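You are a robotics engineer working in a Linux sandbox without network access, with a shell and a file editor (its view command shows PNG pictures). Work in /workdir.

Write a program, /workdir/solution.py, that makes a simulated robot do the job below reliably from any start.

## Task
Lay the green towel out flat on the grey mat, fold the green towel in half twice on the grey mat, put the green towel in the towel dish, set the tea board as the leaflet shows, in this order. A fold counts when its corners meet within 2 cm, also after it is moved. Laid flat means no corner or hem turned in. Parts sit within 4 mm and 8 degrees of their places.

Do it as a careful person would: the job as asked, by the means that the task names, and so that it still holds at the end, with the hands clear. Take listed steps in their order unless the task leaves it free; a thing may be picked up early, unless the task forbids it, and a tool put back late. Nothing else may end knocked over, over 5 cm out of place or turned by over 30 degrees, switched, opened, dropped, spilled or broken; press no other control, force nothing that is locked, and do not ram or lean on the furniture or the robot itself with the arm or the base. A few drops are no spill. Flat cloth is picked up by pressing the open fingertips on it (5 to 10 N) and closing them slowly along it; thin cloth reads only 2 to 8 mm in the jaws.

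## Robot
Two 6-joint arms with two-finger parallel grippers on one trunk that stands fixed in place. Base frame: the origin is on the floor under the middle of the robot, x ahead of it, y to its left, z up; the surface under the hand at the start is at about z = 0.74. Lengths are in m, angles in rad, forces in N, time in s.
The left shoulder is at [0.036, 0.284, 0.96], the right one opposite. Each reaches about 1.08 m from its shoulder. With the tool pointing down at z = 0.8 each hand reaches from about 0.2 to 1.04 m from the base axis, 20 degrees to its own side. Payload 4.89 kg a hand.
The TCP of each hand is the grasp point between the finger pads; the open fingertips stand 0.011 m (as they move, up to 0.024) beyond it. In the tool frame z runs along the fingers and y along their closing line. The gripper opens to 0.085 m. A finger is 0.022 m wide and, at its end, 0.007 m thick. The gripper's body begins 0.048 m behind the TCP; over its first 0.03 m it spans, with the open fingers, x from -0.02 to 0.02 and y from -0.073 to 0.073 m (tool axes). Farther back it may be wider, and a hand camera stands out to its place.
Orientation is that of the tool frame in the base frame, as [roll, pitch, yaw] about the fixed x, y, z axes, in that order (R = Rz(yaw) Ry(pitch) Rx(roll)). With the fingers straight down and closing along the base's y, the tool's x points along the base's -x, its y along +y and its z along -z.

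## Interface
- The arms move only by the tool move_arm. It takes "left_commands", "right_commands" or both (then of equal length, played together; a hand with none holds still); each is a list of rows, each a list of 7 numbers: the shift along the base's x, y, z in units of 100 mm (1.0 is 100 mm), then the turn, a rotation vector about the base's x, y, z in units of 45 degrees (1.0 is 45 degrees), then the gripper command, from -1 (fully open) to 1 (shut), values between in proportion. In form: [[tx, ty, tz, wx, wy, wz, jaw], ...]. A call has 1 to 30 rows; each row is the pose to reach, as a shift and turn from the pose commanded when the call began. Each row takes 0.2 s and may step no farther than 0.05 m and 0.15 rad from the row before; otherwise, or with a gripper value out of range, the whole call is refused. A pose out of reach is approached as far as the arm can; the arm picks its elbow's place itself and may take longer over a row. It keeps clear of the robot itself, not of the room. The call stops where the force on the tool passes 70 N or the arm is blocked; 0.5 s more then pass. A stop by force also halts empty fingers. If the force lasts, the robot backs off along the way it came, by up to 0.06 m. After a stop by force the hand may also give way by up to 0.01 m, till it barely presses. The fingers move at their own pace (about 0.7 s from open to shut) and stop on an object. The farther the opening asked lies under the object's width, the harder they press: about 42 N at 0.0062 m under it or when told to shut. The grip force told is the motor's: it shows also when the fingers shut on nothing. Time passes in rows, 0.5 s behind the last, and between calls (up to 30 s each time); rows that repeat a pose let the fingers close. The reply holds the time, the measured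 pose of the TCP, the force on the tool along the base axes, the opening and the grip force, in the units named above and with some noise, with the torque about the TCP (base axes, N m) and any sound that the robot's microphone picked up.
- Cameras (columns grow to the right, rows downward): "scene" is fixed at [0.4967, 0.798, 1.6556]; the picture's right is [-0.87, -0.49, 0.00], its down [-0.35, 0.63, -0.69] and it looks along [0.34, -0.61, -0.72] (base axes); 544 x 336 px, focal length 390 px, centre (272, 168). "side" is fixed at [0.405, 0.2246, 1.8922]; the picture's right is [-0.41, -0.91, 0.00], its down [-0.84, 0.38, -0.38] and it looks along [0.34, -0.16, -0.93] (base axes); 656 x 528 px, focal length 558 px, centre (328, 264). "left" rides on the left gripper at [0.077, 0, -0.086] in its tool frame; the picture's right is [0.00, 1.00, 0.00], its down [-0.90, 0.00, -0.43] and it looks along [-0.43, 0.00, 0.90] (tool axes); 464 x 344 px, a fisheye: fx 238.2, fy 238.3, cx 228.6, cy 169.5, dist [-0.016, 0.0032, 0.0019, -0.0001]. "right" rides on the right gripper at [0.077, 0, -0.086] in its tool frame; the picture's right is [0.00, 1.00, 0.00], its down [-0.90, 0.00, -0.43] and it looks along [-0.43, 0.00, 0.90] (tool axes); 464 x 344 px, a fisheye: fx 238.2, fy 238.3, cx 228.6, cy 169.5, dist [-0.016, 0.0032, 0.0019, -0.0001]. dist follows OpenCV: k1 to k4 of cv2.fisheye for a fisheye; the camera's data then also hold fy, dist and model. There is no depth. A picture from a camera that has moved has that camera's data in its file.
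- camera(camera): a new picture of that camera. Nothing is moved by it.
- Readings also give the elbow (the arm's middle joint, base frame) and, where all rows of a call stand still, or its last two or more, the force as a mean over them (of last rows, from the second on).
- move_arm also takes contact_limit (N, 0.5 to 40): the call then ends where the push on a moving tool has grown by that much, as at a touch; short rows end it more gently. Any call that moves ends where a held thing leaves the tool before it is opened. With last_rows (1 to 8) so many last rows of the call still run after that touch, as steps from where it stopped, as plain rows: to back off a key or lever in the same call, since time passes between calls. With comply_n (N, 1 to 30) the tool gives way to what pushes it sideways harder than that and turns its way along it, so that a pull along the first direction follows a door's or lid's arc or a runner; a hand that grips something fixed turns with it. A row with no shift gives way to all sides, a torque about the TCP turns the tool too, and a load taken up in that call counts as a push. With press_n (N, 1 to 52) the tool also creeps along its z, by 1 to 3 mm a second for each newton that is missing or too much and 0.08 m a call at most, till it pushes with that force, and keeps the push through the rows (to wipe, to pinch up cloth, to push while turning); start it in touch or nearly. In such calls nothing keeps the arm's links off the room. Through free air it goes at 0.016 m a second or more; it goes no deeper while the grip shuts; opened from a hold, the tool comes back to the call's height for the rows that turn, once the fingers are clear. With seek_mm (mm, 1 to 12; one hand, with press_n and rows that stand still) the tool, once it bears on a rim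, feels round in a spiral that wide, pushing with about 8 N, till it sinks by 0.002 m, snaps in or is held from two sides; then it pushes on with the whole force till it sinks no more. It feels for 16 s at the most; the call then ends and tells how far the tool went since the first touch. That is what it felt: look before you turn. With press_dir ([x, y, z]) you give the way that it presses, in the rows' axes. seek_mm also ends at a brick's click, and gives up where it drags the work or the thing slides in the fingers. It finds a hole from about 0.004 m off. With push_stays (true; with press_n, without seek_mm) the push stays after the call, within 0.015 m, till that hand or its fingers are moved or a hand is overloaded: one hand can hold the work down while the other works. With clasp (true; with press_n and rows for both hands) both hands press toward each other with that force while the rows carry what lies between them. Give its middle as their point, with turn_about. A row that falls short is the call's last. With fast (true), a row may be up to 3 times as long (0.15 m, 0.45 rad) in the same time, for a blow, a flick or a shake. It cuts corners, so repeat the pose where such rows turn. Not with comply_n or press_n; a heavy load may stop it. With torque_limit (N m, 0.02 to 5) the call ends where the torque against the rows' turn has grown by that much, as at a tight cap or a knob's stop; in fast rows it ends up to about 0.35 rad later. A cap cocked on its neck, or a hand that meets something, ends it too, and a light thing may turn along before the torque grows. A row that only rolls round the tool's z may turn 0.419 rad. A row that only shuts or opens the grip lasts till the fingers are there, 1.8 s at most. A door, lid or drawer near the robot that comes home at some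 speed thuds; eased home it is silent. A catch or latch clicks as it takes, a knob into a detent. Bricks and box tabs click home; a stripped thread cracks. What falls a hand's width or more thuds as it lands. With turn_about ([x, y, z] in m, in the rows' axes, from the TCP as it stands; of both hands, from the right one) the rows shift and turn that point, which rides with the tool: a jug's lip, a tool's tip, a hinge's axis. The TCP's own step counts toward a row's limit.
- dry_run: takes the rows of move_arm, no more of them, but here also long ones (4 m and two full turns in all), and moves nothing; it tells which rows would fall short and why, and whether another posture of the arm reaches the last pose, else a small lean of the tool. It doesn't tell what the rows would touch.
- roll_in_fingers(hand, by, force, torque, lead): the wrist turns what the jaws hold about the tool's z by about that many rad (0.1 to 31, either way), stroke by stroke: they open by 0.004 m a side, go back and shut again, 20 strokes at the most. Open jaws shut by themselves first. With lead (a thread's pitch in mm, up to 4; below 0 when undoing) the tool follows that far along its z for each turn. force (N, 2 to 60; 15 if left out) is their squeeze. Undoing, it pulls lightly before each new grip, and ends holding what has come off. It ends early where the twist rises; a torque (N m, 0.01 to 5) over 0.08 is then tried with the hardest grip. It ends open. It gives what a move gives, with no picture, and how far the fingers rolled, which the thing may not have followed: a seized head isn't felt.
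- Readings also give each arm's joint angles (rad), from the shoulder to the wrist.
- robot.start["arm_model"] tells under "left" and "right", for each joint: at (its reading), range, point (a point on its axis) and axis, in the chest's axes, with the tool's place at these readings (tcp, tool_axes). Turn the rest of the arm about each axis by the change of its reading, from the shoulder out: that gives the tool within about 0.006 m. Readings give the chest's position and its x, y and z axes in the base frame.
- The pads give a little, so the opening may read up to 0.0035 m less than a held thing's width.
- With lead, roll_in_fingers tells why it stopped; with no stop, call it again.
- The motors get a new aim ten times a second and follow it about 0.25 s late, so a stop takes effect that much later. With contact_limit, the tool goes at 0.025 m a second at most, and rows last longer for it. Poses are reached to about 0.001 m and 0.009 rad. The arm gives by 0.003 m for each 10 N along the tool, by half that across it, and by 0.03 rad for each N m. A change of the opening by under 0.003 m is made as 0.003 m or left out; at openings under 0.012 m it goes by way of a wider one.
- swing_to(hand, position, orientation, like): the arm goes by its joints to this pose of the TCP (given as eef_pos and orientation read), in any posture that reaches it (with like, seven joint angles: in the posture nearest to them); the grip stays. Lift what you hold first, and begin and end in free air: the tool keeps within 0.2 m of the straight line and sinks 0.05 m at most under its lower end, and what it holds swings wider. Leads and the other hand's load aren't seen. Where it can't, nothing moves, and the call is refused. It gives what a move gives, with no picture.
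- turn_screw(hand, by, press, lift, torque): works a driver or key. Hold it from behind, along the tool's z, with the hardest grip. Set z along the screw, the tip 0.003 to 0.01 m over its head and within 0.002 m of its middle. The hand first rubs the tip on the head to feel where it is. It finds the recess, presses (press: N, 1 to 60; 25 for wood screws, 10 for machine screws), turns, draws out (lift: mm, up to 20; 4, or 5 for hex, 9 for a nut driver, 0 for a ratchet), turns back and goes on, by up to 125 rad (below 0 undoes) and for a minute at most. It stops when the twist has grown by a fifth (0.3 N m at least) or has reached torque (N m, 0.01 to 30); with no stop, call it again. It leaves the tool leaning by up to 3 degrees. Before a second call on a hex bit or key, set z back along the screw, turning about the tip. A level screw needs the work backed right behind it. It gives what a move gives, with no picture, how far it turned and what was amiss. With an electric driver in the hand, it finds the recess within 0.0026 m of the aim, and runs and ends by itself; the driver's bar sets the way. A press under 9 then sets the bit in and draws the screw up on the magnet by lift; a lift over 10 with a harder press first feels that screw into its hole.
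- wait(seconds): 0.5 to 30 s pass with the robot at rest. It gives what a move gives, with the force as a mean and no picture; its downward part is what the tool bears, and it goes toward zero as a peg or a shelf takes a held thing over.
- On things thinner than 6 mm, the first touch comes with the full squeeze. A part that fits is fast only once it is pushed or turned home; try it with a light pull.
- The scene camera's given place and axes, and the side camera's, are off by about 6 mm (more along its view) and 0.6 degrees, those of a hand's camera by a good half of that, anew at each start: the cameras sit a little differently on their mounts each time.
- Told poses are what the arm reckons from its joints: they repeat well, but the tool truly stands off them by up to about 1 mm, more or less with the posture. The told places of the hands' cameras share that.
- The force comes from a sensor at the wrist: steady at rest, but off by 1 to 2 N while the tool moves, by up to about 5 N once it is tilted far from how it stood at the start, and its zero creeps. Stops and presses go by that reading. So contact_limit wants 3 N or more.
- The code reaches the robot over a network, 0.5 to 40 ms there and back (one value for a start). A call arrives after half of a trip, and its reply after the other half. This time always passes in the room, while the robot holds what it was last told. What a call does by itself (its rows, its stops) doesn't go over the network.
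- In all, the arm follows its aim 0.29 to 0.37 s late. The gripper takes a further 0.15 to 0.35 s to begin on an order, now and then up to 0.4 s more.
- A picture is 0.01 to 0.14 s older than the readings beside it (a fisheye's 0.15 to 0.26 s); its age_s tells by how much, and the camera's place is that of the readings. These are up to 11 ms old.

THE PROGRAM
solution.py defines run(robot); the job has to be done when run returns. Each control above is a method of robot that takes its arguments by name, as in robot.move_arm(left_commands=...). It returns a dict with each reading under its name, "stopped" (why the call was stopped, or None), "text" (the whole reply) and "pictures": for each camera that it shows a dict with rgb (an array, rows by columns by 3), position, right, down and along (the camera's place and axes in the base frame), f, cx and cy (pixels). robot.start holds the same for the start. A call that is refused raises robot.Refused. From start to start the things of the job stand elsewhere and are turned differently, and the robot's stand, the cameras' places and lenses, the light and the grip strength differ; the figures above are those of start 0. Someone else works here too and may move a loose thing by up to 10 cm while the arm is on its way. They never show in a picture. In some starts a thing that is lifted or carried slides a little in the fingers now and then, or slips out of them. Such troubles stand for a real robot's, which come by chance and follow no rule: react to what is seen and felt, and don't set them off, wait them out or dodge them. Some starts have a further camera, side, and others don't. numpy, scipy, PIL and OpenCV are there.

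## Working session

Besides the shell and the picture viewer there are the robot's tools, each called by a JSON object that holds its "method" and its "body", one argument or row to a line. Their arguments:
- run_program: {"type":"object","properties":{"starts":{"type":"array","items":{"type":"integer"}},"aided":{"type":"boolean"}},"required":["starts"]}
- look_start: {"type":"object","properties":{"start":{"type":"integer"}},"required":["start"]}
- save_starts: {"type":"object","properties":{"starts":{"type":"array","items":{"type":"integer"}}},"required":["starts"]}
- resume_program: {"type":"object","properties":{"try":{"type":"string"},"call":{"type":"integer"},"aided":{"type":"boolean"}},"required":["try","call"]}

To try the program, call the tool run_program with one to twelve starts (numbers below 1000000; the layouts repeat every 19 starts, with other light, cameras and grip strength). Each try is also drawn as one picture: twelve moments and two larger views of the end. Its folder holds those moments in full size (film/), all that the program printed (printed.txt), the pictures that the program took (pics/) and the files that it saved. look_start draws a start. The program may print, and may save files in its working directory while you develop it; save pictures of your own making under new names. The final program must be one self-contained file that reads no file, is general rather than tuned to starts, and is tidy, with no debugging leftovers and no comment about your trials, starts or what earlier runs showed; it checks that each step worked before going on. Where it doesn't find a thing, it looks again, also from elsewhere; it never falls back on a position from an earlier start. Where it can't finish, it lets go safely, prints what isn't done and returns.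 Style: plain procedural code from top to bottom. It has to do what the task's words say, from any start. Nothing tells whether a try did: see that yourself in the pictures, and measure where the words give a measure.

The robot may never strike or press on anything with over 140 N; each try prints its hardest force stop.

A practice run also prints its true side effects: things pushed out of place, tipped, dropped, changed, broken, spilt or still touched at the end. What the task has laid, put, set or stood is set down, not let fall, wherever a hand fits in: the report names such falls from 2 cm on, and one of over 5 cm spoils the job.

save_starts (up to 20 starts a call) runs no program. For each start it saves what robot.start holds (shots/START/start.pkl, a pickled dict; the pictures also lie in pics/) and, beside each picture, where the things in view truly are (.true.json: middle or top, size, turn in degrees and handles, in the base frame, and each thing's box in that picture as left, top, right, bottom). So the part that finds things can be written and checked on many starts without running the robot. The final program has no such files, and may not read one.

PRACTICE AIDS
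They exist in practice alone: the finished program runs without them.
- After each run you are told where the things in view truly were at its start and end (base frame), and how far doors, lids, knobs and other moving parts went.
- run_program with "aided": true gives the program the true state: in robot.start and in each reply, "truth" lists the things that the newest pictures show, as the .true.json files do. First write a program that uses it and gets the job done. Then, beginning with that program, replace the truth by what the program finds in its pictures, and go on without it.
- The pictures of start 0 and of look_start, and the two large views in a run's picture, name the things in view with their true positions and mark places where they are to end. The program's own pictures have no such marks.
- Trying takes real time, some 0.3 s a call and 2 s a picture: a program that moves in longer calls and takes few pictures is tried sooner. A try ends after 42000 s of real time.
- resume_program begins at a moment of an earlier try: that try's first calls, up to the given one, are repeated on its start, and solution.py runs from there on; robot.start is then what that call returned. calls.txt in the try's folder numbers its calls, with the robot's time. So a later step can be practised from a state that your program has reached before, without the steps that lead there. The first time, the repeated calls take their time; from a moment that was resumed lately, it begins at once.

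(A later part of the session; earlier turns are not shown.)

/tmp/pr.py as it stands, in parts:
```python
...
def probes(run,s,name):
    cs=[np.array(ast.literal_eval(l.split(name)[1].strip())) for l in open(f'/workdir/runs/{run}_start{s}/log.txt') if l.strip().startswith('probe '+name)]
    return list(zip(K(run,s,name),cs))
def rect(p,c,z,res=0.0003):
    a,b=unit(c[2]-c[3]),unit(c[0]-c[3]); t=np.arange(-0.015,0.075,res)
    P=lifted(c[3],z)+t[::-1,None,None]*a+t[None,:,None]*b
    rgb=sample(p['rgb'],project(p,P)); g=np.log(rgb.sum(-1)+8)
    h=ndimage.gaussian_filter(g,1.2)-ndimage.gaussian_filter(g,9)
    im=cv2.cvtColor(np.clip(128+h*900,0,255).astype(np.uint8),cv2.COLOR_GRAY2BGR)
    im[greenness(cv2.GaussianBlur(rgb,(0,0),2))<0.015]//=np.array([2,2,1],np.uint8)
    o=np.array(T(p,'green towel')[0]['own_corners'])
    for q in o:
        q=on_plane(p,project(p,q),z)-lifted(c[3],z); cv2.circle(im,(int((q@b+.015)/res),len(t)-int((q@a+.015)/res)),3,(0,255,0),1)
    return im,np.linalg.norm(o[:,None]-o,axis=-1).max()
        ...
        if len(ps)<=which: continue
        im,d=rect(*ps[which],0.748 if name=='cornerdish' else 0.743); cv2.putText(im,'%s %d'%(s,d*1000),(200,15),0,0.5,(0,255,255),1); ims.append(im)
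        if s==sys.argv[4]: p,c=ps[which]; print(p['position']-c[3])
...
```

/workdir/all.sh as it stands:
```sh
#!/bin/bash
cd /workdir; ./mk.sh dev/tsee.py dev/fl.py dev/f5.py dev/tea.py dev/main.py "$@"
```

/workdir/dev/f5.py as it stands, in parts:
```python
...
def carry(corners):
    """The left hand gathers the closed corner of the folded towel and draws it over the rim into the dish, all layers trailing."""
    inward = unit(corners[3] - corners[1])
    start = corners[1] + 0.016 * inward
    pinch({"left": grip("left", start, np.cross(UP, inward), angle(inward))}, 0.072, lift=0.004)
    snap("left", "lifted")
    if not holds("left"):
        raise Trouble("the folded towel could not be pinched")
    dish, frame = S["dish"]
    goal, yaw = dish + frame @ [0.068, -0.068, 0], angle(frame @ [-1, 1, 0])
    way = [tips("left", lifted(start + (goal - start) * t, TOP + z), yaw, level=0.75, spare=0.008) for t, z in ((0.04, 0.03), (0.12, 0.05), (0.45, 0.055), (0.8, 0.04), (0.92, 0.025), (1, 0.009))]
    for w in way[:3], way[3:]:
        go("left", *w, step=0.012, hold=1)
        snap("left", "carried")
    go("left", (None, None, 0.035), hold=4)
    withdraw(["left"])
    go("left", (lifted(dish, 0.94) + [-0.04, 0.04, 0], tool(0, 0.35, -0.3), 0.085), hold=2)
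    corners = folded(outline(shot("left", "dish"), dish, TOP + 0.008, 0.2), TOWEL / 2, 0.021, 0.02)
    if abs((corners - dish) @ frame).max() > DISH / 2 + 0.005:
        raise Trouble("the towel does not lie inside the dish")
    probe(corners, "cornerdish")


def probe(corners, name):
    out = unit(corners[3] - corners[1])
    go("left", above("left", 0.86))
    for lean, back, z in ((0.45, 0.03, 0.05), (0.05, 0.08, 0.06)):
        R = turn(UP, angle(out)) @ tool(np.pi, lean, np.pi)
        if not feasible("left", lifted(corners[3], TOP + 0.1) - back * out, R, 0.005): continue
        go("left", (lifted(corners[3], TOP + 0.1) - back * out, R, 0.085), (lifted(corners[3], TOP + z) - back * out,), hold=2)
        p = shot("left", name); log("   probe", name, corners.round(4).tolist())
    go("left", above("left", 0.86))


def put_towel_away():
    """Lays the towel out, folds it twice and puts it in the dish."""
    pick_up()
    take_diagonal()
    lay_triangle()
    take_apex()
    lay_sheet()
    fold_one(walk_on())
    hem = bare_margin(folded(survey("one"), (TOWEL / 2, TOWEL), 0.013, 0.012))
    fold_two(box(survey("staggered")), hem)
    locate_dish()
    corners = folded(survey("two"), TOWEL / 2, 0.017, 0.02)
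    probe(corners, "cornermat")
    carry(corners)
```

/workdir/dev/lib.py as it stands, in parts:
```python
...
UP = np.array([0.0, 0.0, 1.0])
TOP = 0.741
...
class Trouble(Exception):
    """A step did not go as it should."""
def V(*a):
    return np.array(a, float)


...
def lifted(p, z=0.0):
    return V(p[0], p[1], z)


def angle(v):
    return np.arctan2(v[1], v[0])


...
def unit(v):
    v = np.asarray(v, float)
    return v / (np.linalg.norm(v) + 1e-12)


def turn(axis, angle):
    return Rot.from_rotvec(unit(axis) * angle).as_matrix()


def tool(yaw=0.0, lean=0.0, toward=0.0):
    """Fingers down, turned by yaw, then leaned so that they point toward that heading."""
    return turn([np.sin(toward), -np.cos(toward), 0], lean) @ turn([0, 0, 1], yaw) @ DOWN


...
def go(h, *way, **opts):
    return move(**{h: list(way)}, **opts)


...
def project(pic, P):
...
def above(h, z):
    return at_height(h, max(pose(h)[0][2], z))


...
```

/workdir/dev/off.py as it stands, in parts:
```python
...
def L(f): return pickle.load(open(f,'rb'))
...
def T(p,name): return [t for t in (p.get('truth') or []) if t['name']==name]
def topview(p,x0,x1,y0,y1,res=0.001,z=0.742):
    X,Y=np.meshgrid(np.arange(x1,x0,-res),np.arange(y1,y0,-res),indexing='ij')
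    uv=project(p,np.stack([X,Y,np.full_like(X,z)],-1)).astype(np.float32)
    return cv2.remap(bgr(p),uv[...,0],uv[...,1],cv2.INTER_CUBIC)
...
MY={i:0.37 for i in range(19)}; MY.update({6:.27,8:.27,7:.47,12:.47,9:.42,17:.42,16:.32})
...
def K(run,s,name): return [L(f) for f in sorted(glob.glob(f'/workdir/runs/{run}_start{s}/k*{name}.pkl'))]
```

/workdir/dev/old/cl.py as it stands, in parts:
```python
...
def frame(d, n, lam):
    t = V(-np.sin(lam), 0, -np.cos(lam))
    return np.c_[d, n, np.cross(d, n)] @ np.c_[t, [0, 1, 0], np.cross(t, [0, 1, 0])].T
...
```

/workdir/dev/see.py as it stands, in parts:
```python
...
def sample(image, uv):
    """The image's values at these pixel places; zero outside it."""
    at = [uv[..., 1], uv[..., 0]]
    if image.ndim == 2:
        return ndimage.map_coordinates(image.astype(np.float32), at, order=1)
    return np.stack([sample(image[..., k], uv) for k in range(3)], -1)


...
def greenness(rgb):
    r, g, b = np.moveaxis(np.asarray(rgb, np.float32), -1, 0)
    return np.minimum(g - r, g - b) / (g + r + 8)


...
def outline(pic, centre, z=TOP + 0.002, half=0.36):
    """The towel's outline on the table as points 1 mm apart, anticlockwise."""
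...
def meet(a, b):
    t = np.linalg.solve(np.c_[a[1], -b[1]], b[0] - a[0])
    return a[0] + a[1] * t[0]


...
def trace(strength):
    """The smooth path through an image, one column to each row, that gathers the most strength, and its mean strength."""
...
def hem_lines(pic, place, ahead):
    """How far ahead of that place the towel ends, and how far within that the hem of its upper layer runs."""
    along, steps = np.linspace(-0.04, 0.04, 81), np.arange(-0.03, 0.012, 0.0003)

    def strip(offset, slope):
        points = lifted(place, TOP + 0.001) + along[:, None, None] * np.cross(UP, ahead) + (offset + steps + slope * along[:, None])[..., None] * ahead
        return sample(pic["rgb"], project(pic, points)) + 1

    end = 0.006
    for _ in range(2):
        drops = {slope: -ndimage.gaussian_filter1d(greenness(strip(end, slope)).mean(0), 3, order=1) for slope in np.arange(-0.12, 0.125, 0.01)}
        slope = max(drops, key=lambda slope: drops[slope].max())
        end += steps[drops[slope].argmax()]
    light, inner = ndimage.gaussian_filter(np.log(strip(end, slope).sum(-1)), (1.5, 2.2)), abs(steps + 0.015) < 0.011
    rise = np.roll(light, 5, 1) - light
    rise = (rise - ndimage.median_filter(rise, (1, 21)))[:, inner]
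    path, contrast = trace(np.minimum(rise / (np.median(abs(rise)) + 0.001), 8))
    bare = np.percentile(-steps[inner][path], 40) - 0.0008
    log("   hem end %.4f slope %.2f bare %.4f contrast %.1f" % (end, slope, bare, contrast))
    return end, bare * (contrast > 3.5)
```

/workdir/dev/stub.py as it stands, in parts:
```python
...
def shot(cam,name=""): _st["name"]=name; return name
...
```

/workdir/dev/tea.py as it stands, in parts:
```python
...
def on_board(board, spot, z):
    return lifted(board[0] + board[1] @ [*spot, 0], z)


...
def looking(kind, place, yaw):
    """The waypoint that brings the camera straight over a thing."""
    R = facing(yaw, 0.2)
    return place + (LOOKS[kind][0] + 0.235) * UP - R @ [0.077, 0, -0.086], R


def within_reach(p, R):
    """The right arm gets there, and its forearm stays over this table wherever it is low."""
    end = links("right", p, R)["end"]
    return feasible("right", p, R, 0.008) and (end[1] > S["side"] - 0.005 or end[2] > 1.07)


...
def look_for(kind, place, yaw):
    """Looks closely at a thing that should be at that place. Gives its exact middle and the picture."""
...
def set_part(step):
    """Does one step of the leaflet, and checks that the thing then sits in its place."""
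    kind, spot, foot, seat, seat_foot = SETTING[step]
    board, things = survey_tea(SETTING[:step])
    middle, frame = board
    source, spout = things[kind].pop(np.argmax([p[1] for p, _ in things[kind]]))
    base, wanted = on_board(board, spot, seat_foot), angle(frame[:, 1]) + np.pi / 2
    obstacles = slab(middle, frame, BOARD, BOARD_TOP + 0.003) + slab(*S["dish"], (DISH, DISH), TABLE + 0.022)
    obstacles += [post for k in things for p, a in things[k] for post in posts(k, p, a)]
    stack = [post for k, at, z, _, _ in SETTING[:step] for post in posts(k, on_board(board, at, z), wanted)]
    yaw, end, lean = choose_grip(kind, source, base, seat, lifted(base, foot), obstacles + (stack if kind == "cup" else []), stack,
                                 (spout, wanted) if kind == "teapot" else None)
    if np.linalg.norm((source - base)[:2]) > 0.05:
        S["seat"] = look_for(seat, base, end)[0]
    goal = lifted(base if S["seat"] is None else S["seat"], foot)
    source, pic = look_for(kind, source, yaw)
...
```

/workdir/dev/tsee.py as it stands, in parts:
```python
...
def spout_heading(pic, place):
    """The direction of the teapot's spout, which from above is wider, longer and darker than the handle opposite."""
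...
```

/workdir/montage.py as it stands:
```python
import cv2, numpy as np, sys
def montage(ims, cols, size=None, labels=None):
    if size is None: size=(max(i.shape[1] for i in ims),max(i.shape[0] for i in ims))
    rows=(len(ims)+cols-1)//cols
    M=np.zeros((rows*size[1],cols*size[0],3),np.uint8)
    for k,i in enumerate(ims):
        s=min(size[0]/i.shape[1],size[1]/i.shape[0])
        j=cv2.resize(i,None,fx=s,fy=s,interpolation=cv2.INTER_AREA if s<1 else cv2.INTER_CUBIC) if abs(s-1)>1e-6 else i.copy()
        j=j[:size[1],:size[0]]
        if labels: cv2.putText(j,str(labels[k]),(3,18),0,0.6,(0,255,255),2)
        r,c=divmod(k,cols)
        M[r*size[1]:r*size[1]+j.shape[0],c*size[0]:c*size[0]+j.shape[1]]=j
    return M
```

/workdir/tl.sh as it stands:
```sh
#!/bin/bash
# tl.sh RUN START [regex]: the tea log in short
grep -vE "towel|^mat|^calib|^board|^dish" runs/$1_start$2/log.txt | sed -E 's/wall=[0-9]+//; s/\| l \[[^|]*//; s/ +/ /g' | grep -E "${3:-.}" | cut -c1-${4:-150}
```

```bash
cd /workdir && ./tl.sh 078 103 "true teapot|spout|TROUBLE|SITS|grip " | head -40; ./tl.sh 078 107 "true teapot|spout|TROUBLE" | head -16; cat > /tmp/pot.py <<'E'
exec(open('/workdir/dev/off.py').read())
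exec(open('/workdir/dev/tsee.py').read())
log=lambda *a:None
def view(p,res=0.0005):
    t=T(p,'clay teapot')
    if not t: return None
    c=V(*t[0]['centre']); z=t[0]['foot_top_z'][0]
    im=topview(p,c[0]-.075,c[0]+.075,c[1]-.075,c[1]+.075,res,z+0.042)[:300,:300]
    return np.clip(255*(im/255.)**0.6,0,255).astype(np.uint8)
if __name__=='__main__':
    ims=[]
    for s in (103,107,110):
        for p in K('078',s,'_tea')[:2]+K('078',s,'close_teapot')[2:4]+K('078',s,'_tea')[2:3]:
            ims.append(view(p))
    cv2.imwrite('/workdir/v/a.png',np.vstack([np.hstack(ims[i:i+5]) for i in range(0,len(ims),5)]))
E
rm -f v/a.png; python3 /tmp/pot.py
```

```text
 spout widths 11.2 6.4
 spout widths 12.4 5.1
 true teapot error [-0.4 2. ] foot 0.74 tilt 0 yaw -98.0 spout error 0.1
 spout widths 12.2 5.6
 true teapot error [-0.5 2.8] foot 0.74 tilt 0 yaw -98.0 spout error 0.2
 spout widths 10.3 6.5
 grip teapot yaw 4.55 -> 1.68 lean 0.0 room 0.0120 0.0112
 spout widths 11.7 5.8
 true teapot error [-0.9 2.2] foot 0.74 tilt 0 yaw -98.0 spout error 0.2
 spout widths 11.7 5.8
 spout widths 2.3 6.9
 true teapot error [-0.3 1.1] foot 0.756 tilt 0 yaw 98.0 spout error 0.3
 spout widths 2.3 6.9
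 SITS teapot [-1. 2.7] turned 0.8
TROUBLE the teapot does not sit in its place
 spout widths 3.3 1.4
 grip teapot yaw 4.81 -> 1.73 lean 0.0 room 0.0112 0.0112
 spout widths 2.0 7.7
 true teapot error [-0.4 1.2] foot 0.756 tilt 0 yaw 98.0 spout error 0.3
 spout widths 2.0 7.7
TROUBLE the teapot has been turned
 spout widths 4.2 0.0
 grip teapot yaw 1.69 -> 4.83 lean 0.0 room 0.0112 0.0112
 spout widths 2.2 7.6
 true teapot error [-0.1 0.8] foot 0.756 tilt 0 yaw 98.0 spout error 0.2
 spout widths 2.2 7.6
TROUBLE the teapot has been turned
 spout widths 3.6 1.8
 grip teapot yaw 4.81 -> 1.71 lean 0.0 room 0.0112 0.0112
 spout widths 2.2 7.9
 true teapot error [-0.5 1.3] foot 0.756 tilt 0 yaw 98.0 spout error 0.4
 spout widths 2.2 7.9
TROUBLE the teapot has been turned
 spout widths 3.4 0.9
 grip teapot yaw 4.81 -> 1.72 lean 0.0 room 0.0112 0.0112
 spout widths 2.4 8.2
 true teapot error [-0.4 1.1] foot 0.756 tilt 0 yaw 98.0 spout error 0.3
 spout widths 2.4 8.2
TROUBLE the teapot has been turned
 spout widths 3.4 2.0
 spout widths 7.6 8.6
 spout widths 11.9 5.4
 true teapot error [-0.3 1.2] foot 0.74 tilt 0 yaw -96.0 spout error -0.6
 spout widths 11.3 6.2
 true teapot error [-0.3 1.4] foot 0.74 tilt 0 yaw -96.0 spout error -0.5
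 spout widths 7.6 8.9
 spout widths 12.0 5.9
 true teapot error [-0.3 1.3] foot 0.74 tilt 0 yaw -96.0 spout error -0.7
 spout widths 12.0 5.9
TROUBLE the teapot has been turned
 spout widths 8.0 8.9
 spout widths 11.6 6.0
 true teapot error [-0. 1.4] foot 0.74 tilt 0 yaw -96.0 spout error -0.6
 spout widths 11.6 6.0
TROUBLE the teapot has been turned
 spout widths 10.1 6.7
```

View /workdir/v/a.png

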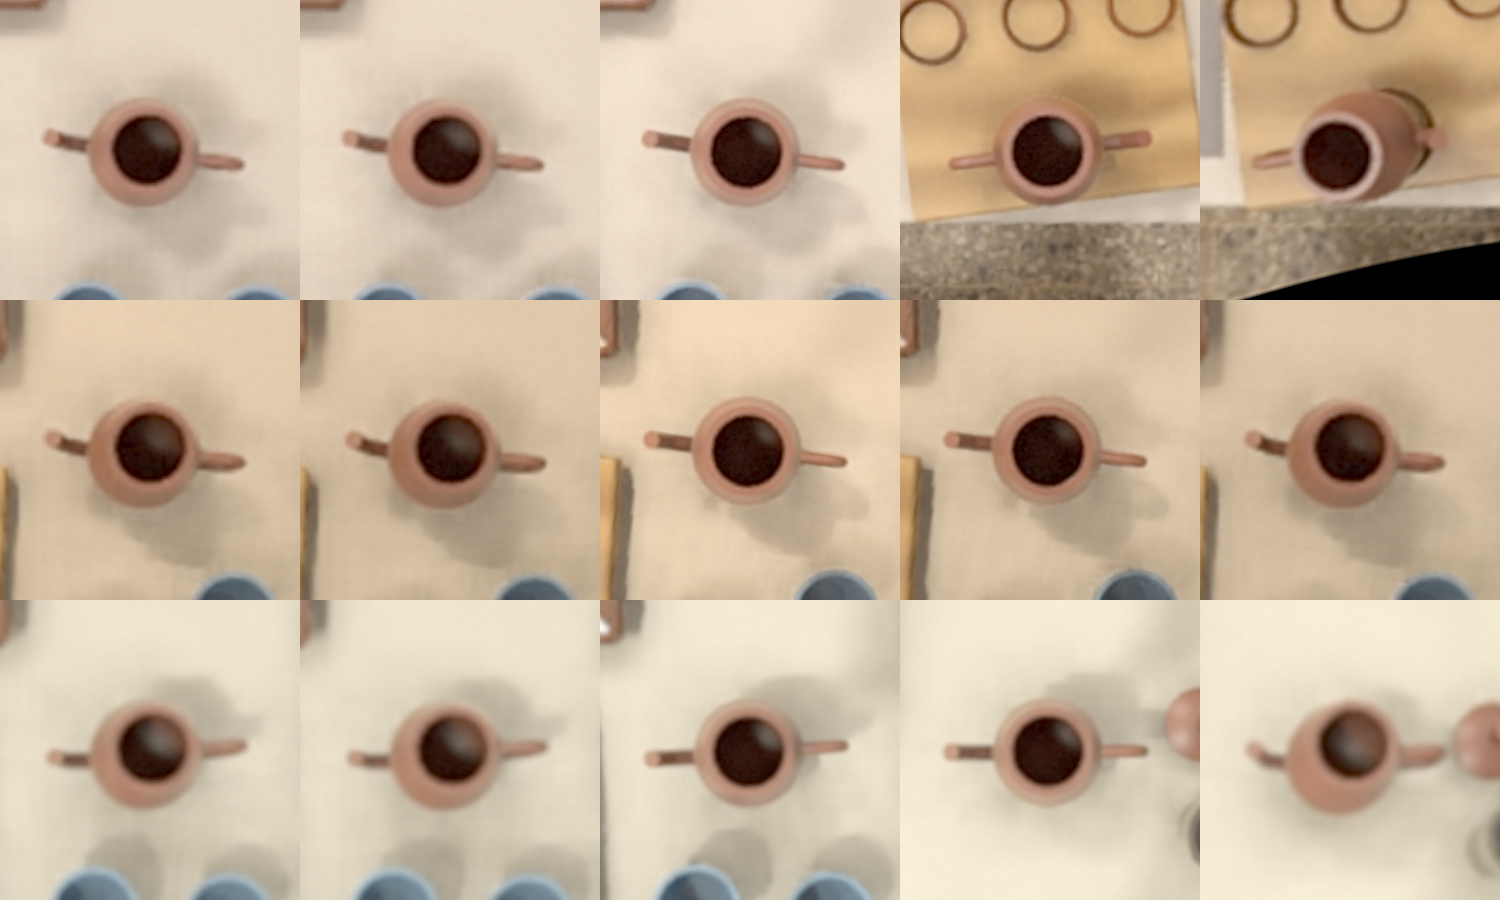

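```bash
cd /workdir && python3 - <<'E'
import re
s=open('dev/tea.py').read()
s=s.replace('''    base, wanted = on_board(board, spot, seat_foot), angle(frame[:, 1]) + np.pi / 2
''','''    if kind == "teapot":
        source, pic = look_for(kind, source, max(np.pi + V(0, -0.7, 0.7, -1.4, 1.4), key=lambda a: within_reach(*looking(kind, source, a))))
        spout = spout_heading(pic, source)
    base, wanted = on_board(board, spot, seat_foot), angle(frame[:, 1]) + np.pi / 2
''')
open('dev/tea.py','w').write(s)
E
cat > /tmp/leaf.py <<'E'
exec(open('/workdir/dev/off.py').read())
ims=[]
for s in (99,102,103,104,106,107,108,109,110,111,112,113):
    best=None
    for f in sorted(glob.glob(f'/workdir/runs/078_start{s}/k*.pkl')):
        if not any(k in f for k in('heap','dishlook','_tea','close','_dish')): continue
        p=L(f); t=[t for t in p['truth'] or [] if 'leaflet' in t['name'] and abs(t['centre'][1]-MY[s%19]+.37)<.2]
        if not t: continue
        c=V(*t[0]['centre']); uv=project(p,c); d=np.linalg.norm(c-p['position'])/max(.2,(p['position'][2]-.74)/np.linalg.norm(c-p['position']))
        if 60<uv[0]<400 and 40<uv[1]<300 and (best is None or d<best[0]): best=(d,p,c,t[0])
    if best:
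        _,p,c,t=best; ims.append(topview(p,c[0]-.15,c[0]+.15,c[1]-.15,c[1]+.15,.0008)[:370,:370])
print(t)
while len(ims)%4: ims.append(ims[0]*0)
cv2.imwrite('/workdir/v/a.png',np.vstack([np.hstack(ims[i:i+4]) for i in range(0,len(ims),4)]))
E
rm -f v/a.png; python3 /tmp/leaf.py | cut -c1-400
```

```text
{'name': 'leaflet', 'centre': [1.153, -0.084, 0.873], 'size': [0.42, 0.193, 0.265], 'yaw': -87.0, 'tilt': 0, 'foot_top_z': [0.74, 1.005]}
```

View /workdir/v/a.png

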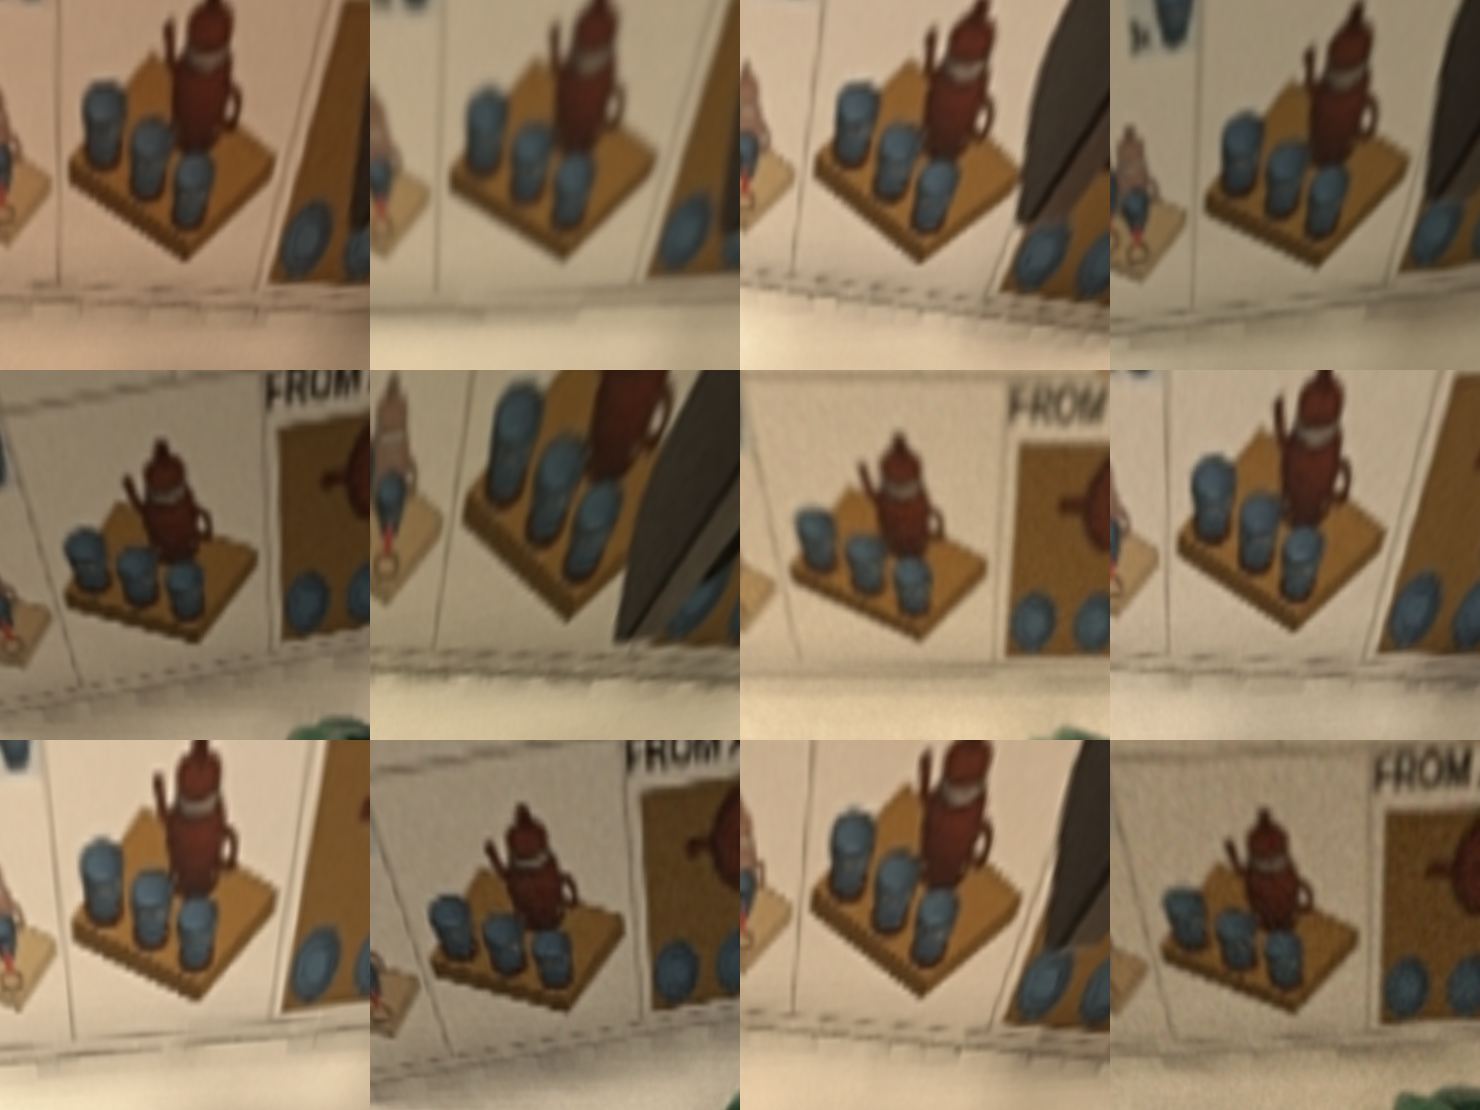

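```bash
cd /workdir && cat > /tmp/est.py <<'E'
exec(open('/tmp/pr.py').read().split("if __name__")[0])
def inset(pic, corner, a, b, dbg=None):
    along, inward = np.arange(0.01, 0.08, 0.001), np.arange(-0.018, 0.042, 0.0003)
    rgb = sample(pic["rgb"], project(pic, corner + along[:, None, None] * a + inward[:, None] * b)) + 1
    green = ndimage.binary_opening(greenness(ndimage.gaussian_filter(rgb, (1.5, 2.2, 0))) > 0.015, np.ones((1, 7)))
    edge = hem = ndimage.median_filter(np.where(green.any(1), green.argmax(1), len(inward) - 1), 9)
    light = ndimage.gaussian_filter(np.log(rgb.sum(-1)), (1.5, 2.0))
    rise = ndimage.shift(light, (0, -5), mode="nearest") - light
    rise = rise - ndimage.median_filter(rise, (1, 21))
    strength = np.clip(rise / (np.median(abs(rise[:, 100:])) + 0.001), -2, 6)
    cs = []
    while True:
        path, contrast = trace(strength * (np.arange(len(inward)) > hem[:, None] + 7))
        cs.append(round(float(contrast), 1))
        if contrast < 3.5:
            break
        hem = np.array(path)
    if dbg is not None:
        im = cv2.cvtColor(np.clip(128 - strength * 20, 0, 255).astype(np.uint8), cv2.COLOR_GRAY2BGR)
        im[np.arange(len(along)), edge] = (0, 0, 255); im[np.arange(len(along)), hem] = (0, 255, 0)
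        im = cv2.resize(im, (200, 140), interpolation=cv2.INTER_NEAREST); cv2.putText(im, str(cs), (70, 130), 0, .35, (0, 255, 255), 1); dbg.append(im)
    return 0.0003 * (np.median(hem[:8]) - edge[:25].min())
if __name__=='__main__':
    run,name,which=sys.argv[1],sys.argv[2],int(sys.argv[3]); ims=[]
    for s in sys.argv[4:]:
        ps=probes(run,s,name)
        for p,c in ps:
          lean=np.arccos(-p['tcp']['left'][1][2,2])
          if abs(lean-(0.45,0.05,0.25)[which])>.03: continue
          z=0.748 if name=='cornerdish' else 0.743
          a,b=unit(c[2]-c[3]),unit(c[0]-c[3]); o=np.array(T(p,'green towel')[0]['own_corners'])
          v,w=inset(p,lifted(c[3],z),a,b,ims),inset(p,lifted(c[3],z),b,a,ims)
          top=o[o[:,2].argmax()]; d=np.linalg.norm(o[:,None]-o,axis=-1).max()*1000
          print(s,'true %.0f'%d,'vis %.0f %.0f dz %.0f'%(((top-o)@b).max()*1000,((top-o)@a).max()*1000,np.ptp(o[:,2])*1000),'est %.0f %.0f -> %.1f'%(v*1000,w*1000,np.hypot(v,w)*1000))
          cv2.putText(ims[-2],'%s %d'%(s,d),(130,15),0,0.45,(0,255,255),1)
    while len(ims)%6: ims.append(ims[0]*0)
    cv2.imwrite('/workdir/v/a.png',np.vstack([np.hstack(ims[i:i+6]) for i in range(0,len(ims),6)]))
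E
S="99 102 103 104 106 107 108 109 110 111 112 113"; rm -f v/*.png; for n in cornerdish cornermat; do for w in 0 1; do python3 /tmp/est.py 078 $n $w $S > /tmp/e_$w.txt; mv v/a.png v/${n}_$w.png; done; echo $n; join -a1 <(sort /tmp/e_0.txt) <(sort /tmp/e_1.txt | sed 's/true.*est/est/'); done; python3 -c "
import cv2,numpy as np
cv2.imwrite('v/a.png',np.vstack([cv2.imread('v/cornerdish_%d.png'%w) for w in (0,1)]))"
```

```text
cornerdish
102 true 13 vis 7 2 dz 12 est 12 6 -> 13.1 est 5 1 -> 4.9
103 true 11 vis 6 7 dz 5 est 14 8 -> 15.9
104 true 25 vis 0 10 dz 4 est 18 15 -> 23.9 est 22 11 -> 25.0
106 true 20 vis 9 7 dz 8 est 11 12 -> 16.6 est 7 7 -> 10.0
107 true 29 vis 7 14 dz 26 est 2 21 -> 20.8 est 0 12 -> 11.7
108 true 16 vis 14 1 dz 7 est 19 4 -> 18.9 est 13 8 -> 15.1
109 true 14 vis 5 6 dz 8 est 8 8 -> 11.7 est 5 5 -> 7.2
110 true 14 vis 9 3 dz 10 est 13 8 -> 14.7 est 8 4 -> 9.1
111 true 17 vis 16 1 dz 5 est 37 4 -> 36.9 est 14 0 -> 13.9
112 true 18 vis 6 6 dz 6 est 12 8 -> 14.1 est 6 5 -> 7.9
113 true 17 vis 8 2 dz 4 est 11 3 -> 11.6 est 9 1 -> 8.8
99 true 25 vis 21 3 dz 12 est 19 1 -> 18.9 est 15 0 -> 15.0
cornermat
102 true 15 vis 9 0 dz 12 est 15 3 -> 15.0 est 42 0 -> 42.3
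103 true 12 vis 1 2 dz 4 est 5 5 -> 7.6 est 2 4 -> 4.3
104 true 17 vis 7 8 dz 5 est 10 12 -> 15.6 est 43 9 -> 43.8
106 true 21 vis 4 6 dz 5 est 8 10 -> 12.6 est 44 7 -> 44.1
107 true 28 vis 9 10 dz 26 est 3 13 -> 13.7 est 42 12 -> 43.4
108 true 15 vis 14 0 dz 7 est 18 3 -> 18.5 est 14 4 -> 14.9
109 true 19 vis 0 0 dz 7 est 11 6 -> 12.4 est 8 4 -> 8.3
110 true 15 vis 11 2 dz 12 est 19 7 -> 20.1 est 42 4 -> 42.5
111 true 13 vis 8 0 dz 5 est 22 3 -> 22.4 est 44 2 -> 44.2
112 true 16 vis 0 6 dz 5 est 0 9 -> 9.0 est 0 7 -> 7.2
113 true 21 vis 12 1 dz 4 est 14 9 -> 16.8 est 13 3 -> 13.0
99 true 16 vis 9 3 dz 8 est 10 6 -> 11.9 est 7 3 -> 7.1
```

View /workdir/v/a.png

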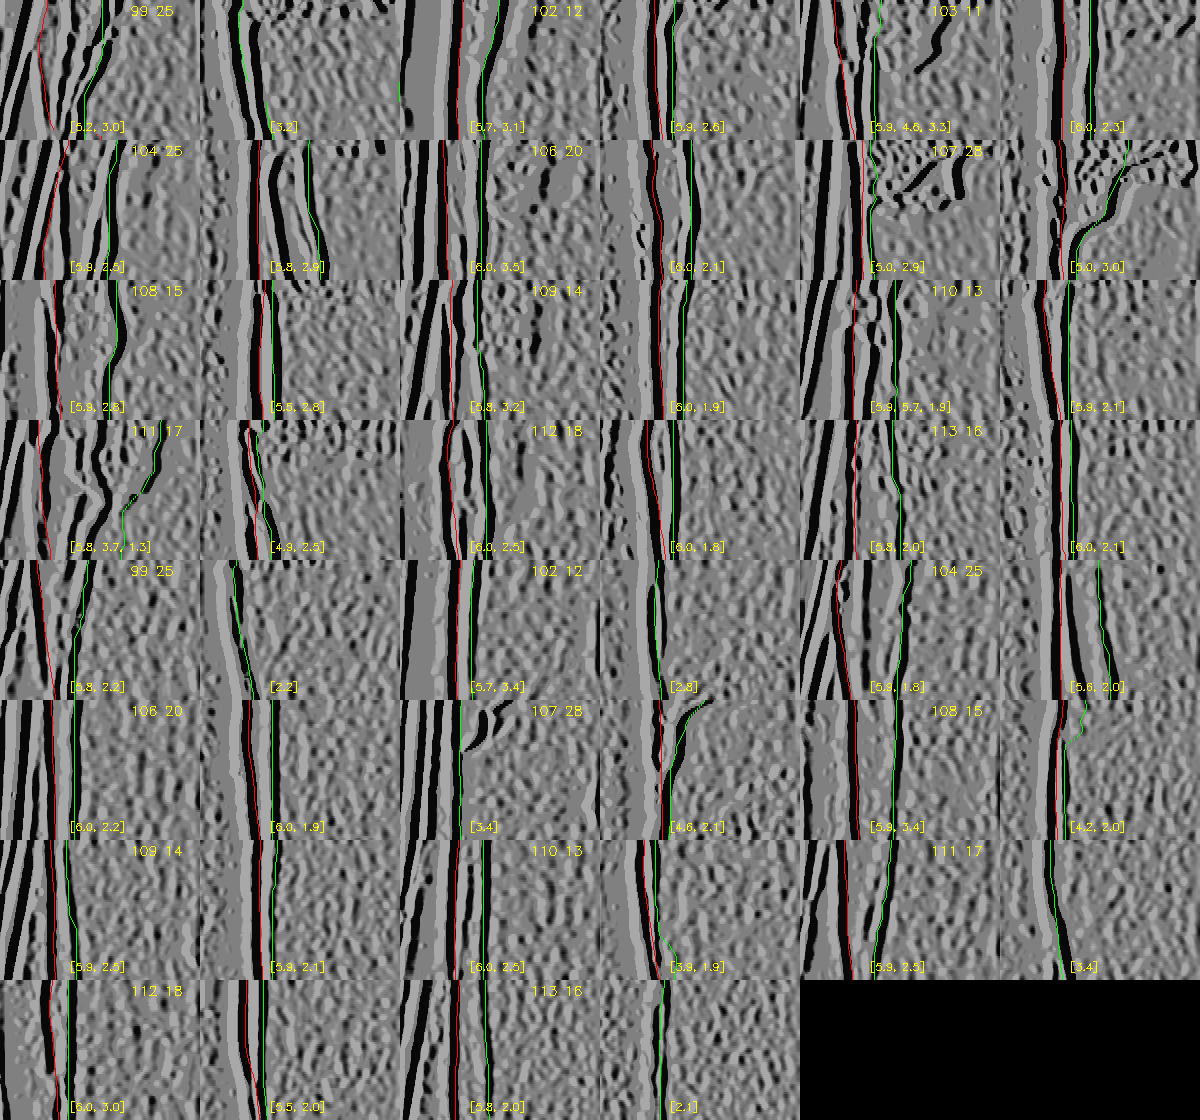

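```bash
cd /workdir && S="102 104 106 107 110 111 108 113"; python3 /tmp/pr.py 078 cornermat 1 $S >/dev/null; python3 -c "
import cv2,numpy as np
cv2.imwrite('v/a.png',np.vstack([cv2.imread('v/a.png'),cv2.imread('v/cornermat_1.png')]))"
```

```text
(no output)
```

View /workdir/v/a.png

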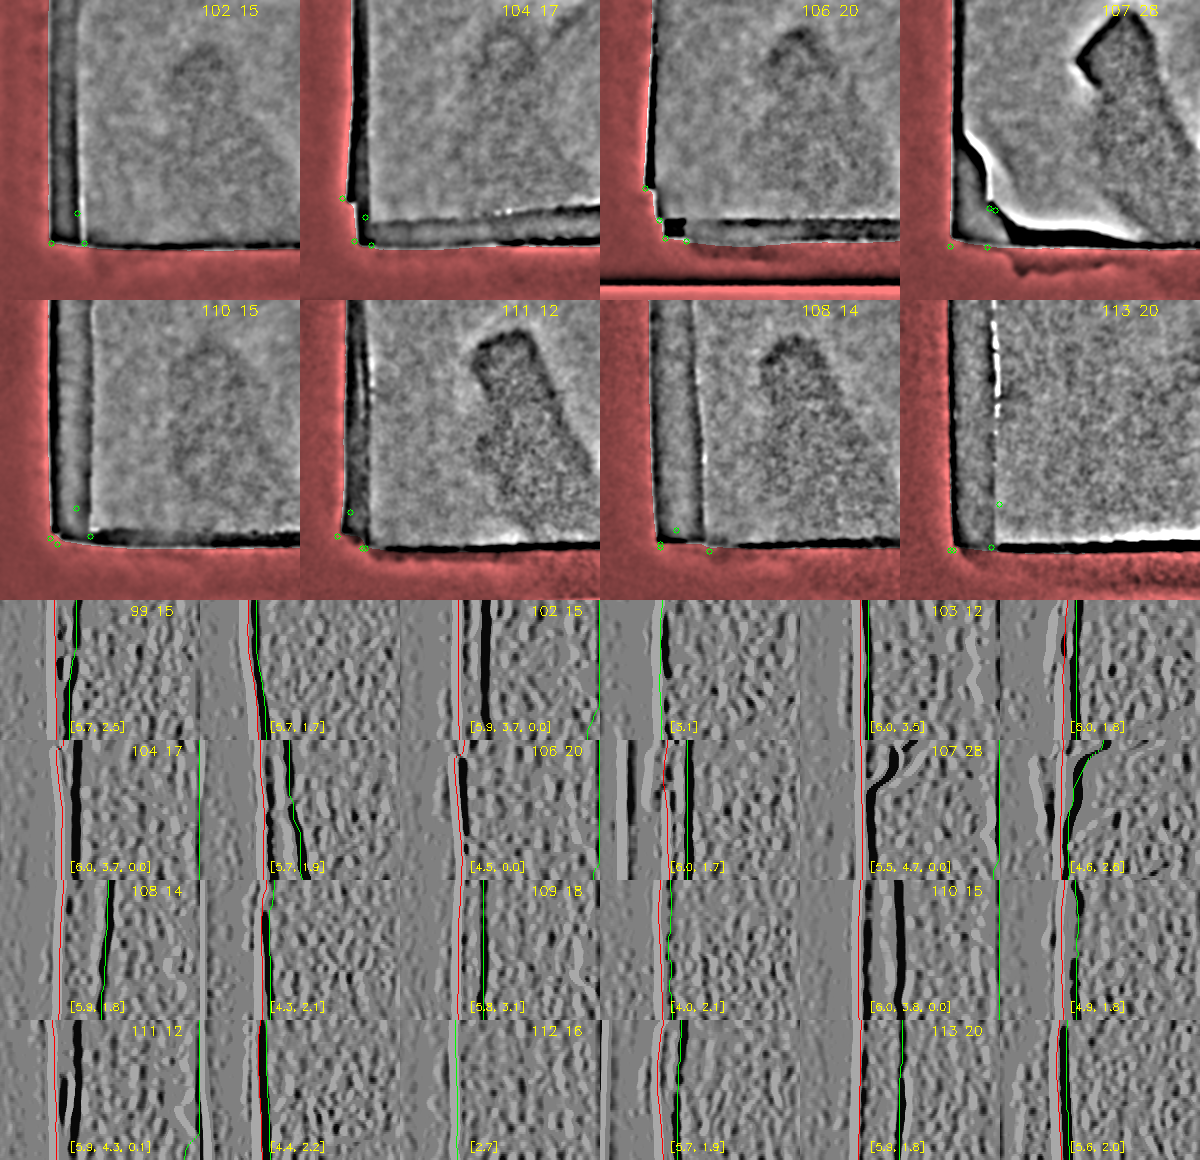

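```bash
cd /workdir && cat >> dev/see.py <<'E'


def layer_edges(pic, tip, side, inward):
    """How far inward of the towel's tip its outline runs along that side, and how far the hem of its top layer."""
    steps = np.arange(-0.022, 0.04, 0.0003)
    rgb = sample(pic["rgb"], project(pic, tip + np.arange(0.007, 0.075, 0.001)[:, None, None] * side + steps[:, None] * inward)) + 1
    green = ndimage.binary_opening(greenness(ndimage.gaussian_filter(rgb, (1.5, 2.2, 0))) > 0.015, np.ones((1, 7)))
    edge = hem = ndimage.median_filter((green | (steps > 0.03)).argmax(1), 5)
    strength = np.clip(hem_strength(rgb), -2, 6) * (steps < 0.035)
    while True:
        path, contrast = trace(strength * (np.arange(len(steps)) > hem[:, None] + 7))
        if contrast < 4.1:
            return steps[edge[:16].min()], steps[hem[:6].max()]
        hem = np.array(path)


def hem_strength(rgb):
    """How clearly a strip of cloth grows lighter from column to column, as it does at the hem of a higher layer."""
    light = ndimage.gaussian_filter(np.log(rgb.sum(-1)), (1.5, 2.1))
    rise = np.roll(light, -5, 1) - light
    rise = rise - ndimage.median_filter(rise, (1, 21))
    return rise / (np.median(abs(rise[:, rise.shape[1] // 2:])) + 0.001)


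def splay(pic, corners, z):
    """How far apart the folded towel's loose corners seem. A lower layer that sticks out counts twice, as the one above it hides as much."""
    rim = outline(pic, corners[3], z, 0.12)
    if rim is None:
        raise Trouble("the folded towel was not seen")
    a, b = unit(corners[2] - corners[3]), unit(corners[0] - corners[3])
    tip = lifted(rim[np.argmin(rim @ (a + b)[:2])], z)
    (left, left_hem), (near, near_hem) = layer_edges(pic, tip, a, b), layer_edges(pic, tip, b, a)
    log("   splay left %.1f %.1f near %.1f %.1f" % tuple(1000 * V(left, left_hem, near, near_hem)))
    return np.hypot(left_hem - 2 * min(left, 0), near_hem - min(near, 0))
E
cat > /tmp/est.py <<'E'
exec(open('/tmp/pr.py').read().split("if __name__")[0])
LOG=[]; log=lambda *a:LOG.append(a[0][9:])
for run in sys.argv[1:]:
  for name in ('cornermat','cornerdish'):
    rows=[]
    for d in sorted(glob.glob(f'/workdir/runs/{run}_start*')):
        s=d.split('start')[1]; last=None
        for p,c in probes(run,s,name):
            lean=np.arccos(-p['tcp']['left'][1][2,2]); o=np.array(T(p,'green towel')[0]['own_corners'])
            e=splay(p,c,0.748 if name=='cornerdish' else 0.743)
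            if last is None or abs(c-last).max()>0: rows.append([np.linalg.norm(o[:,None]-o,axis=-1).max()*1000,'%4s dz%2.0f'%(s,np.ptp(o[:,2])*1000)]); last=c
            rows[-1].append('| %.2f %4.1f (%s)'%(lean,e*1000,re.sub(r'left |near |\.\d','',LOG[-1])))
    print(name)
    for r in sorted(rows): print('%.1f'%r[0],*r[1:])
E
python3 /tmp/est.py 078
```

```text
Traceback (most recent call last):
  File "/tmp/est.py", line 10, in <module>
    e=splay(p,c,0.748 if name=='cornerdish' else 0.743)
  File "<string>", line 277, in splay
lib.Trouble: the folded towel was not seen
```

```bash
cd /workdir && sed -i "s/            e=splay(p,c,0.748 if name=='cornerdish' else 0.743)/            try: e=splay(p,c,0.748 if name=='cornerdish' else 0.743)\n            except Trouble: e=np.nan/" /tmp/est.py; python3 /tmp/est.py 078
```

```text
cornermat
12.3  103 dz 4 | 0.45  7.1 (-1 1 -2 3) | 0.05  5.0 (-1 1 -3 -0)
12.7  111 dz 5 | 0.45  8.4 (-0 7 -7 -3) | 0.05  9.2 (-1 5 -6 -2)
14.9  108 dz 7 | 0.45 21.0 (-2 15 -1 1) | 0.05 16.9 (-2 11 -2 -1)
15.0  102 dz12 | 0.45 16.5 (-1 14 -1 0) | 0.05  9.7 (-1 7 -3 -2)
15.3  110 dz12 | 0.45 25.1 (-2 14 -4 11) | 0.05 14.5 (-1 10 -4 -0)
15.8   99 dz 8 | 0.45  nan (-1 10 -3 -0) | 0.05  8.8 (-1 5 -3 -1)
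16.2  112 dz 5 | 0.44 13.7 (-9 -8 -2 6) | 0.05  7.1 (-1 -1 -7 -1)
17.1  104 dz 5 | 0.45 20.0 (-5 5 -2 9) | 0.05 13.9 (-4 0 -1 7)
18.8  109 dz 7 | 0.45 14.7 (-2 8 -5 0) | 0.05  9.4 (-2 5 -3 -2)
20.5  113 dz 4 | 0.45  nan (-1 -1 -7 -1) | 0.05 14.8 (-1 10 -3 -0)
20.6  106 dz 5 | 0.45 16.8 (-7 -1 -1 8) | 0.05 12.3 (-6 -3 -3 4)
28.1  107 dz26 | 0.45 14.1 (-0 2 -2 11) | 0.05 17.1 (-1 7 -3 9)
cornerdish
11.2  103 dz 5 | 0.45 17.2 (-1 12 -9 -0)
12.7  102 dz12 | 0.45 14.4 (-1 10 -1 4) | 0.05  7.3 (-2 1 -2 -1)
13.7  110 dz10 | 0.45 18.4 (-2 10 -3 6) | 0.04 10.9 (-2 5 -3 -3)
14.1  109 dz 8 | 0.45 17.1 (-6 1 -3 5) | 0.05  8.7 (-1 3 -3 1)
15.7  108 dz 7 | 0.45 19.8 (-1 17 -2 0) | 0.05 14.5 (-1 10 -1 -1)
16.6  113 dz 4 | 0.45 14.4 (-2 8 -2 1) | 0.05 10.7 (-2 6 -3 -1)
17.3  111 dz 5 | 0.45 21.9 (-3 15 -4 -0) | 0.05 16.9 (-2 12 -2 -1)
18.5  112 dz 6 | 0.45 19.6 (-7 2 -1 6) | 0.05 13.5 (-6 -1 -2 3)
20.1  106 dz 8 | 0.45 25.1 (-9 3 -0 11) | 0.05 16.7 (-8 -1 -1 5)
25.2  104 dz 4 | 0.45 27.5 (-5 12 -2 12) | 0.05 25.8 (-3 17 -10 -0)
25.4   99 dz12 | 0.45 23.5 (-5 12 -7 -3) | 0.06 18.9 (-1 14 -10 -1)
28.9  107 dz26 | 0.45 21.4 (-1 1 -1 19) | 0.05  9.2 (-2 -2 -2 6)
```

```bash
cd /workdir && python3 - <<'E'
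s=open('dev/f5.py').read()
i=s.index('def probe('); j=s.index('def put_towel_away')
s=s[:i]+'''def check_corners(corners, z, name):
    """A close look at the folded towel's loose corner shows whether its layers meet."""
    out = unit(corners[3] - corners[1])
    go("left", above("left", 0.86))
    for lean, back in ((0.35, 0.045), (0.25, 0.065)):
        place, R = corners[3] - back * out, turn(UP, angle(out)) @ tool(np.pi, lean, np.pi)
        go("left", (lifted(place, TOP + 0.1), R, 0.0), (lifted(place, TOP + 0.055),), hold=4)
        p = shot("left", name); log("   probe", name, corners.round(4).tolist())
        go("left", (None, None, 0.085), hold=4)
        p = shot("left", name); log("   probe", name, corners.round(4).tolist())
    apart = splay(p, corners, z)
    log("SPLAY %.4f" % apart)
    if apart > 0.0185:
        raise Trouble("the loose corners of the folded towel do not meet")


'''+s[j:]
s=s.replace('probe(corners, "cornerdish")','check_corners(corners, TOP + 0.007, "cornerdish")').replace('probe(corners, "cornermat")','check_corners(corners, TOP + 0.002, "cornermat")\n    go("left", above("left", 0.86))')
open('dev/f5.py','w').write(s)
s=open('dev/see.py').read()
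s=s.replace('''    light, inner = ndimage.gaussian_filter(np.log(strip(end, slope).sum(-1)), (1.5, 2.2)), abs(steps + 0.015) < 0.011
''','''    light, inner = ndimage.gaussian_filter(np.log(strip(end, slope).sum(-1)), (1.5, 2.2)), abs(steps + 0.015) < 0.011
''')
open('dev/see.py','w').write(s)
E
cat dev/stub.py | cut -c1-220; ./all.sh
```

```text
import json as _j, glob as _g
_st={"k":0}
_my=truth("grey mat",_fake.start)[0]["top"][1]
def shot(cam,name=""): _st["name"]=name; return name
def snap(*a): pass
def find_mat(p,c): return V(.81,_my,0),0.0
def find_dish(p,c): return V(.885,_my-.343,0),0.0
def find_board(p,c): return V(.67,.113 if which() in (1,4) else _my-.315,0),1.6
def calibrate(p,m,y,d): return np.zeros(6),m,y
def towel_mask(pic,c,half,z):
    t=truth("green towel",_fake.start)[0]["centre"] if not _st.get("again") else _st["again"]; X,Y=np.meshgrid(*[np.arange(-half,half,.001)]*2)
    return np.hypot(X+c[0]-t[0],Y+c[1]-t[1])<.07
def hanging_tip(pics,top):
    _st["k"]+=1
    return top-[0,0,(.3 if top[1]<_my-.2 and top[0]>.72 else .33 if _st["k"]<4 and _st.get("twice") else .42)]
_st["twice"]=True
def outline(pic, c, *a, **k):
    x,y=.77,_my-.01; way=1
    if pic=="dish" and not _st.get("again"):
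        _st["again"]=[(.885,_my-.343),(.7,_my),(.85,_my+.1)][which()%3]; _st["w"]=-1; return None
    if pic=="triangle":
        A=V(0.60,_my-0.2); P=[A,A+0.3*flat(1.36-.78)[:2],A+.424*flat(1.36)[:2]]
    elif pic in ("walk","spread"):
        _st["w"]=_st.get("w",-1)+1; n=_st["w"]; y=S["lane"]; a=min(.938,.82+.05*((n+1)//2)); b=min(.9385,.821+.05*(n//2))
        P=[V(.62,y-.158),V(a,y-.158),V(b,y+.158),V(.62,y+.158)]
    else:
        x0,x1,y0,y1={"dish":(.806,.964,_my-.422,_my-.264),"over":(.55,.81,y-.158,y+.158),"flat":(x-.158,x+.158,y-.158,y+.158),"one":(.607,.771,S["lane"]-.158,S["lane"]+.158),"two":(.615,.778,S["edge"]+.01,S["edge"]+.172)
        P=[V(x0,y0),V(x1,y0),V(x1,y1),V(x0,y1)]
    n=len(P)
    return np.concatenate([np.linspace(P[i],P[(i+1)%n],int(np.linalg.norm(P[i]-P[(i+1)%n])*1000),endpoint=False) for i in range(n)])
def squeezes(h): return False
def width(h): return max(0.003,S["now"][h+"_gripper_width"])
_T=Trouble
class Trouble(Exception):
    def __init__(s,*a):
        import traceback; print(a,[f.line[:60] for f in traceback.extract_stack()[2:-2]]); print(open('log.txt').read().split('\n')[-2][:300])
def hem_lines(*a):
    _st["h"]=_st.get("h",0)+1; return 0.0,0.01*(_st["h"]>1)
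def set_board(): pass
```

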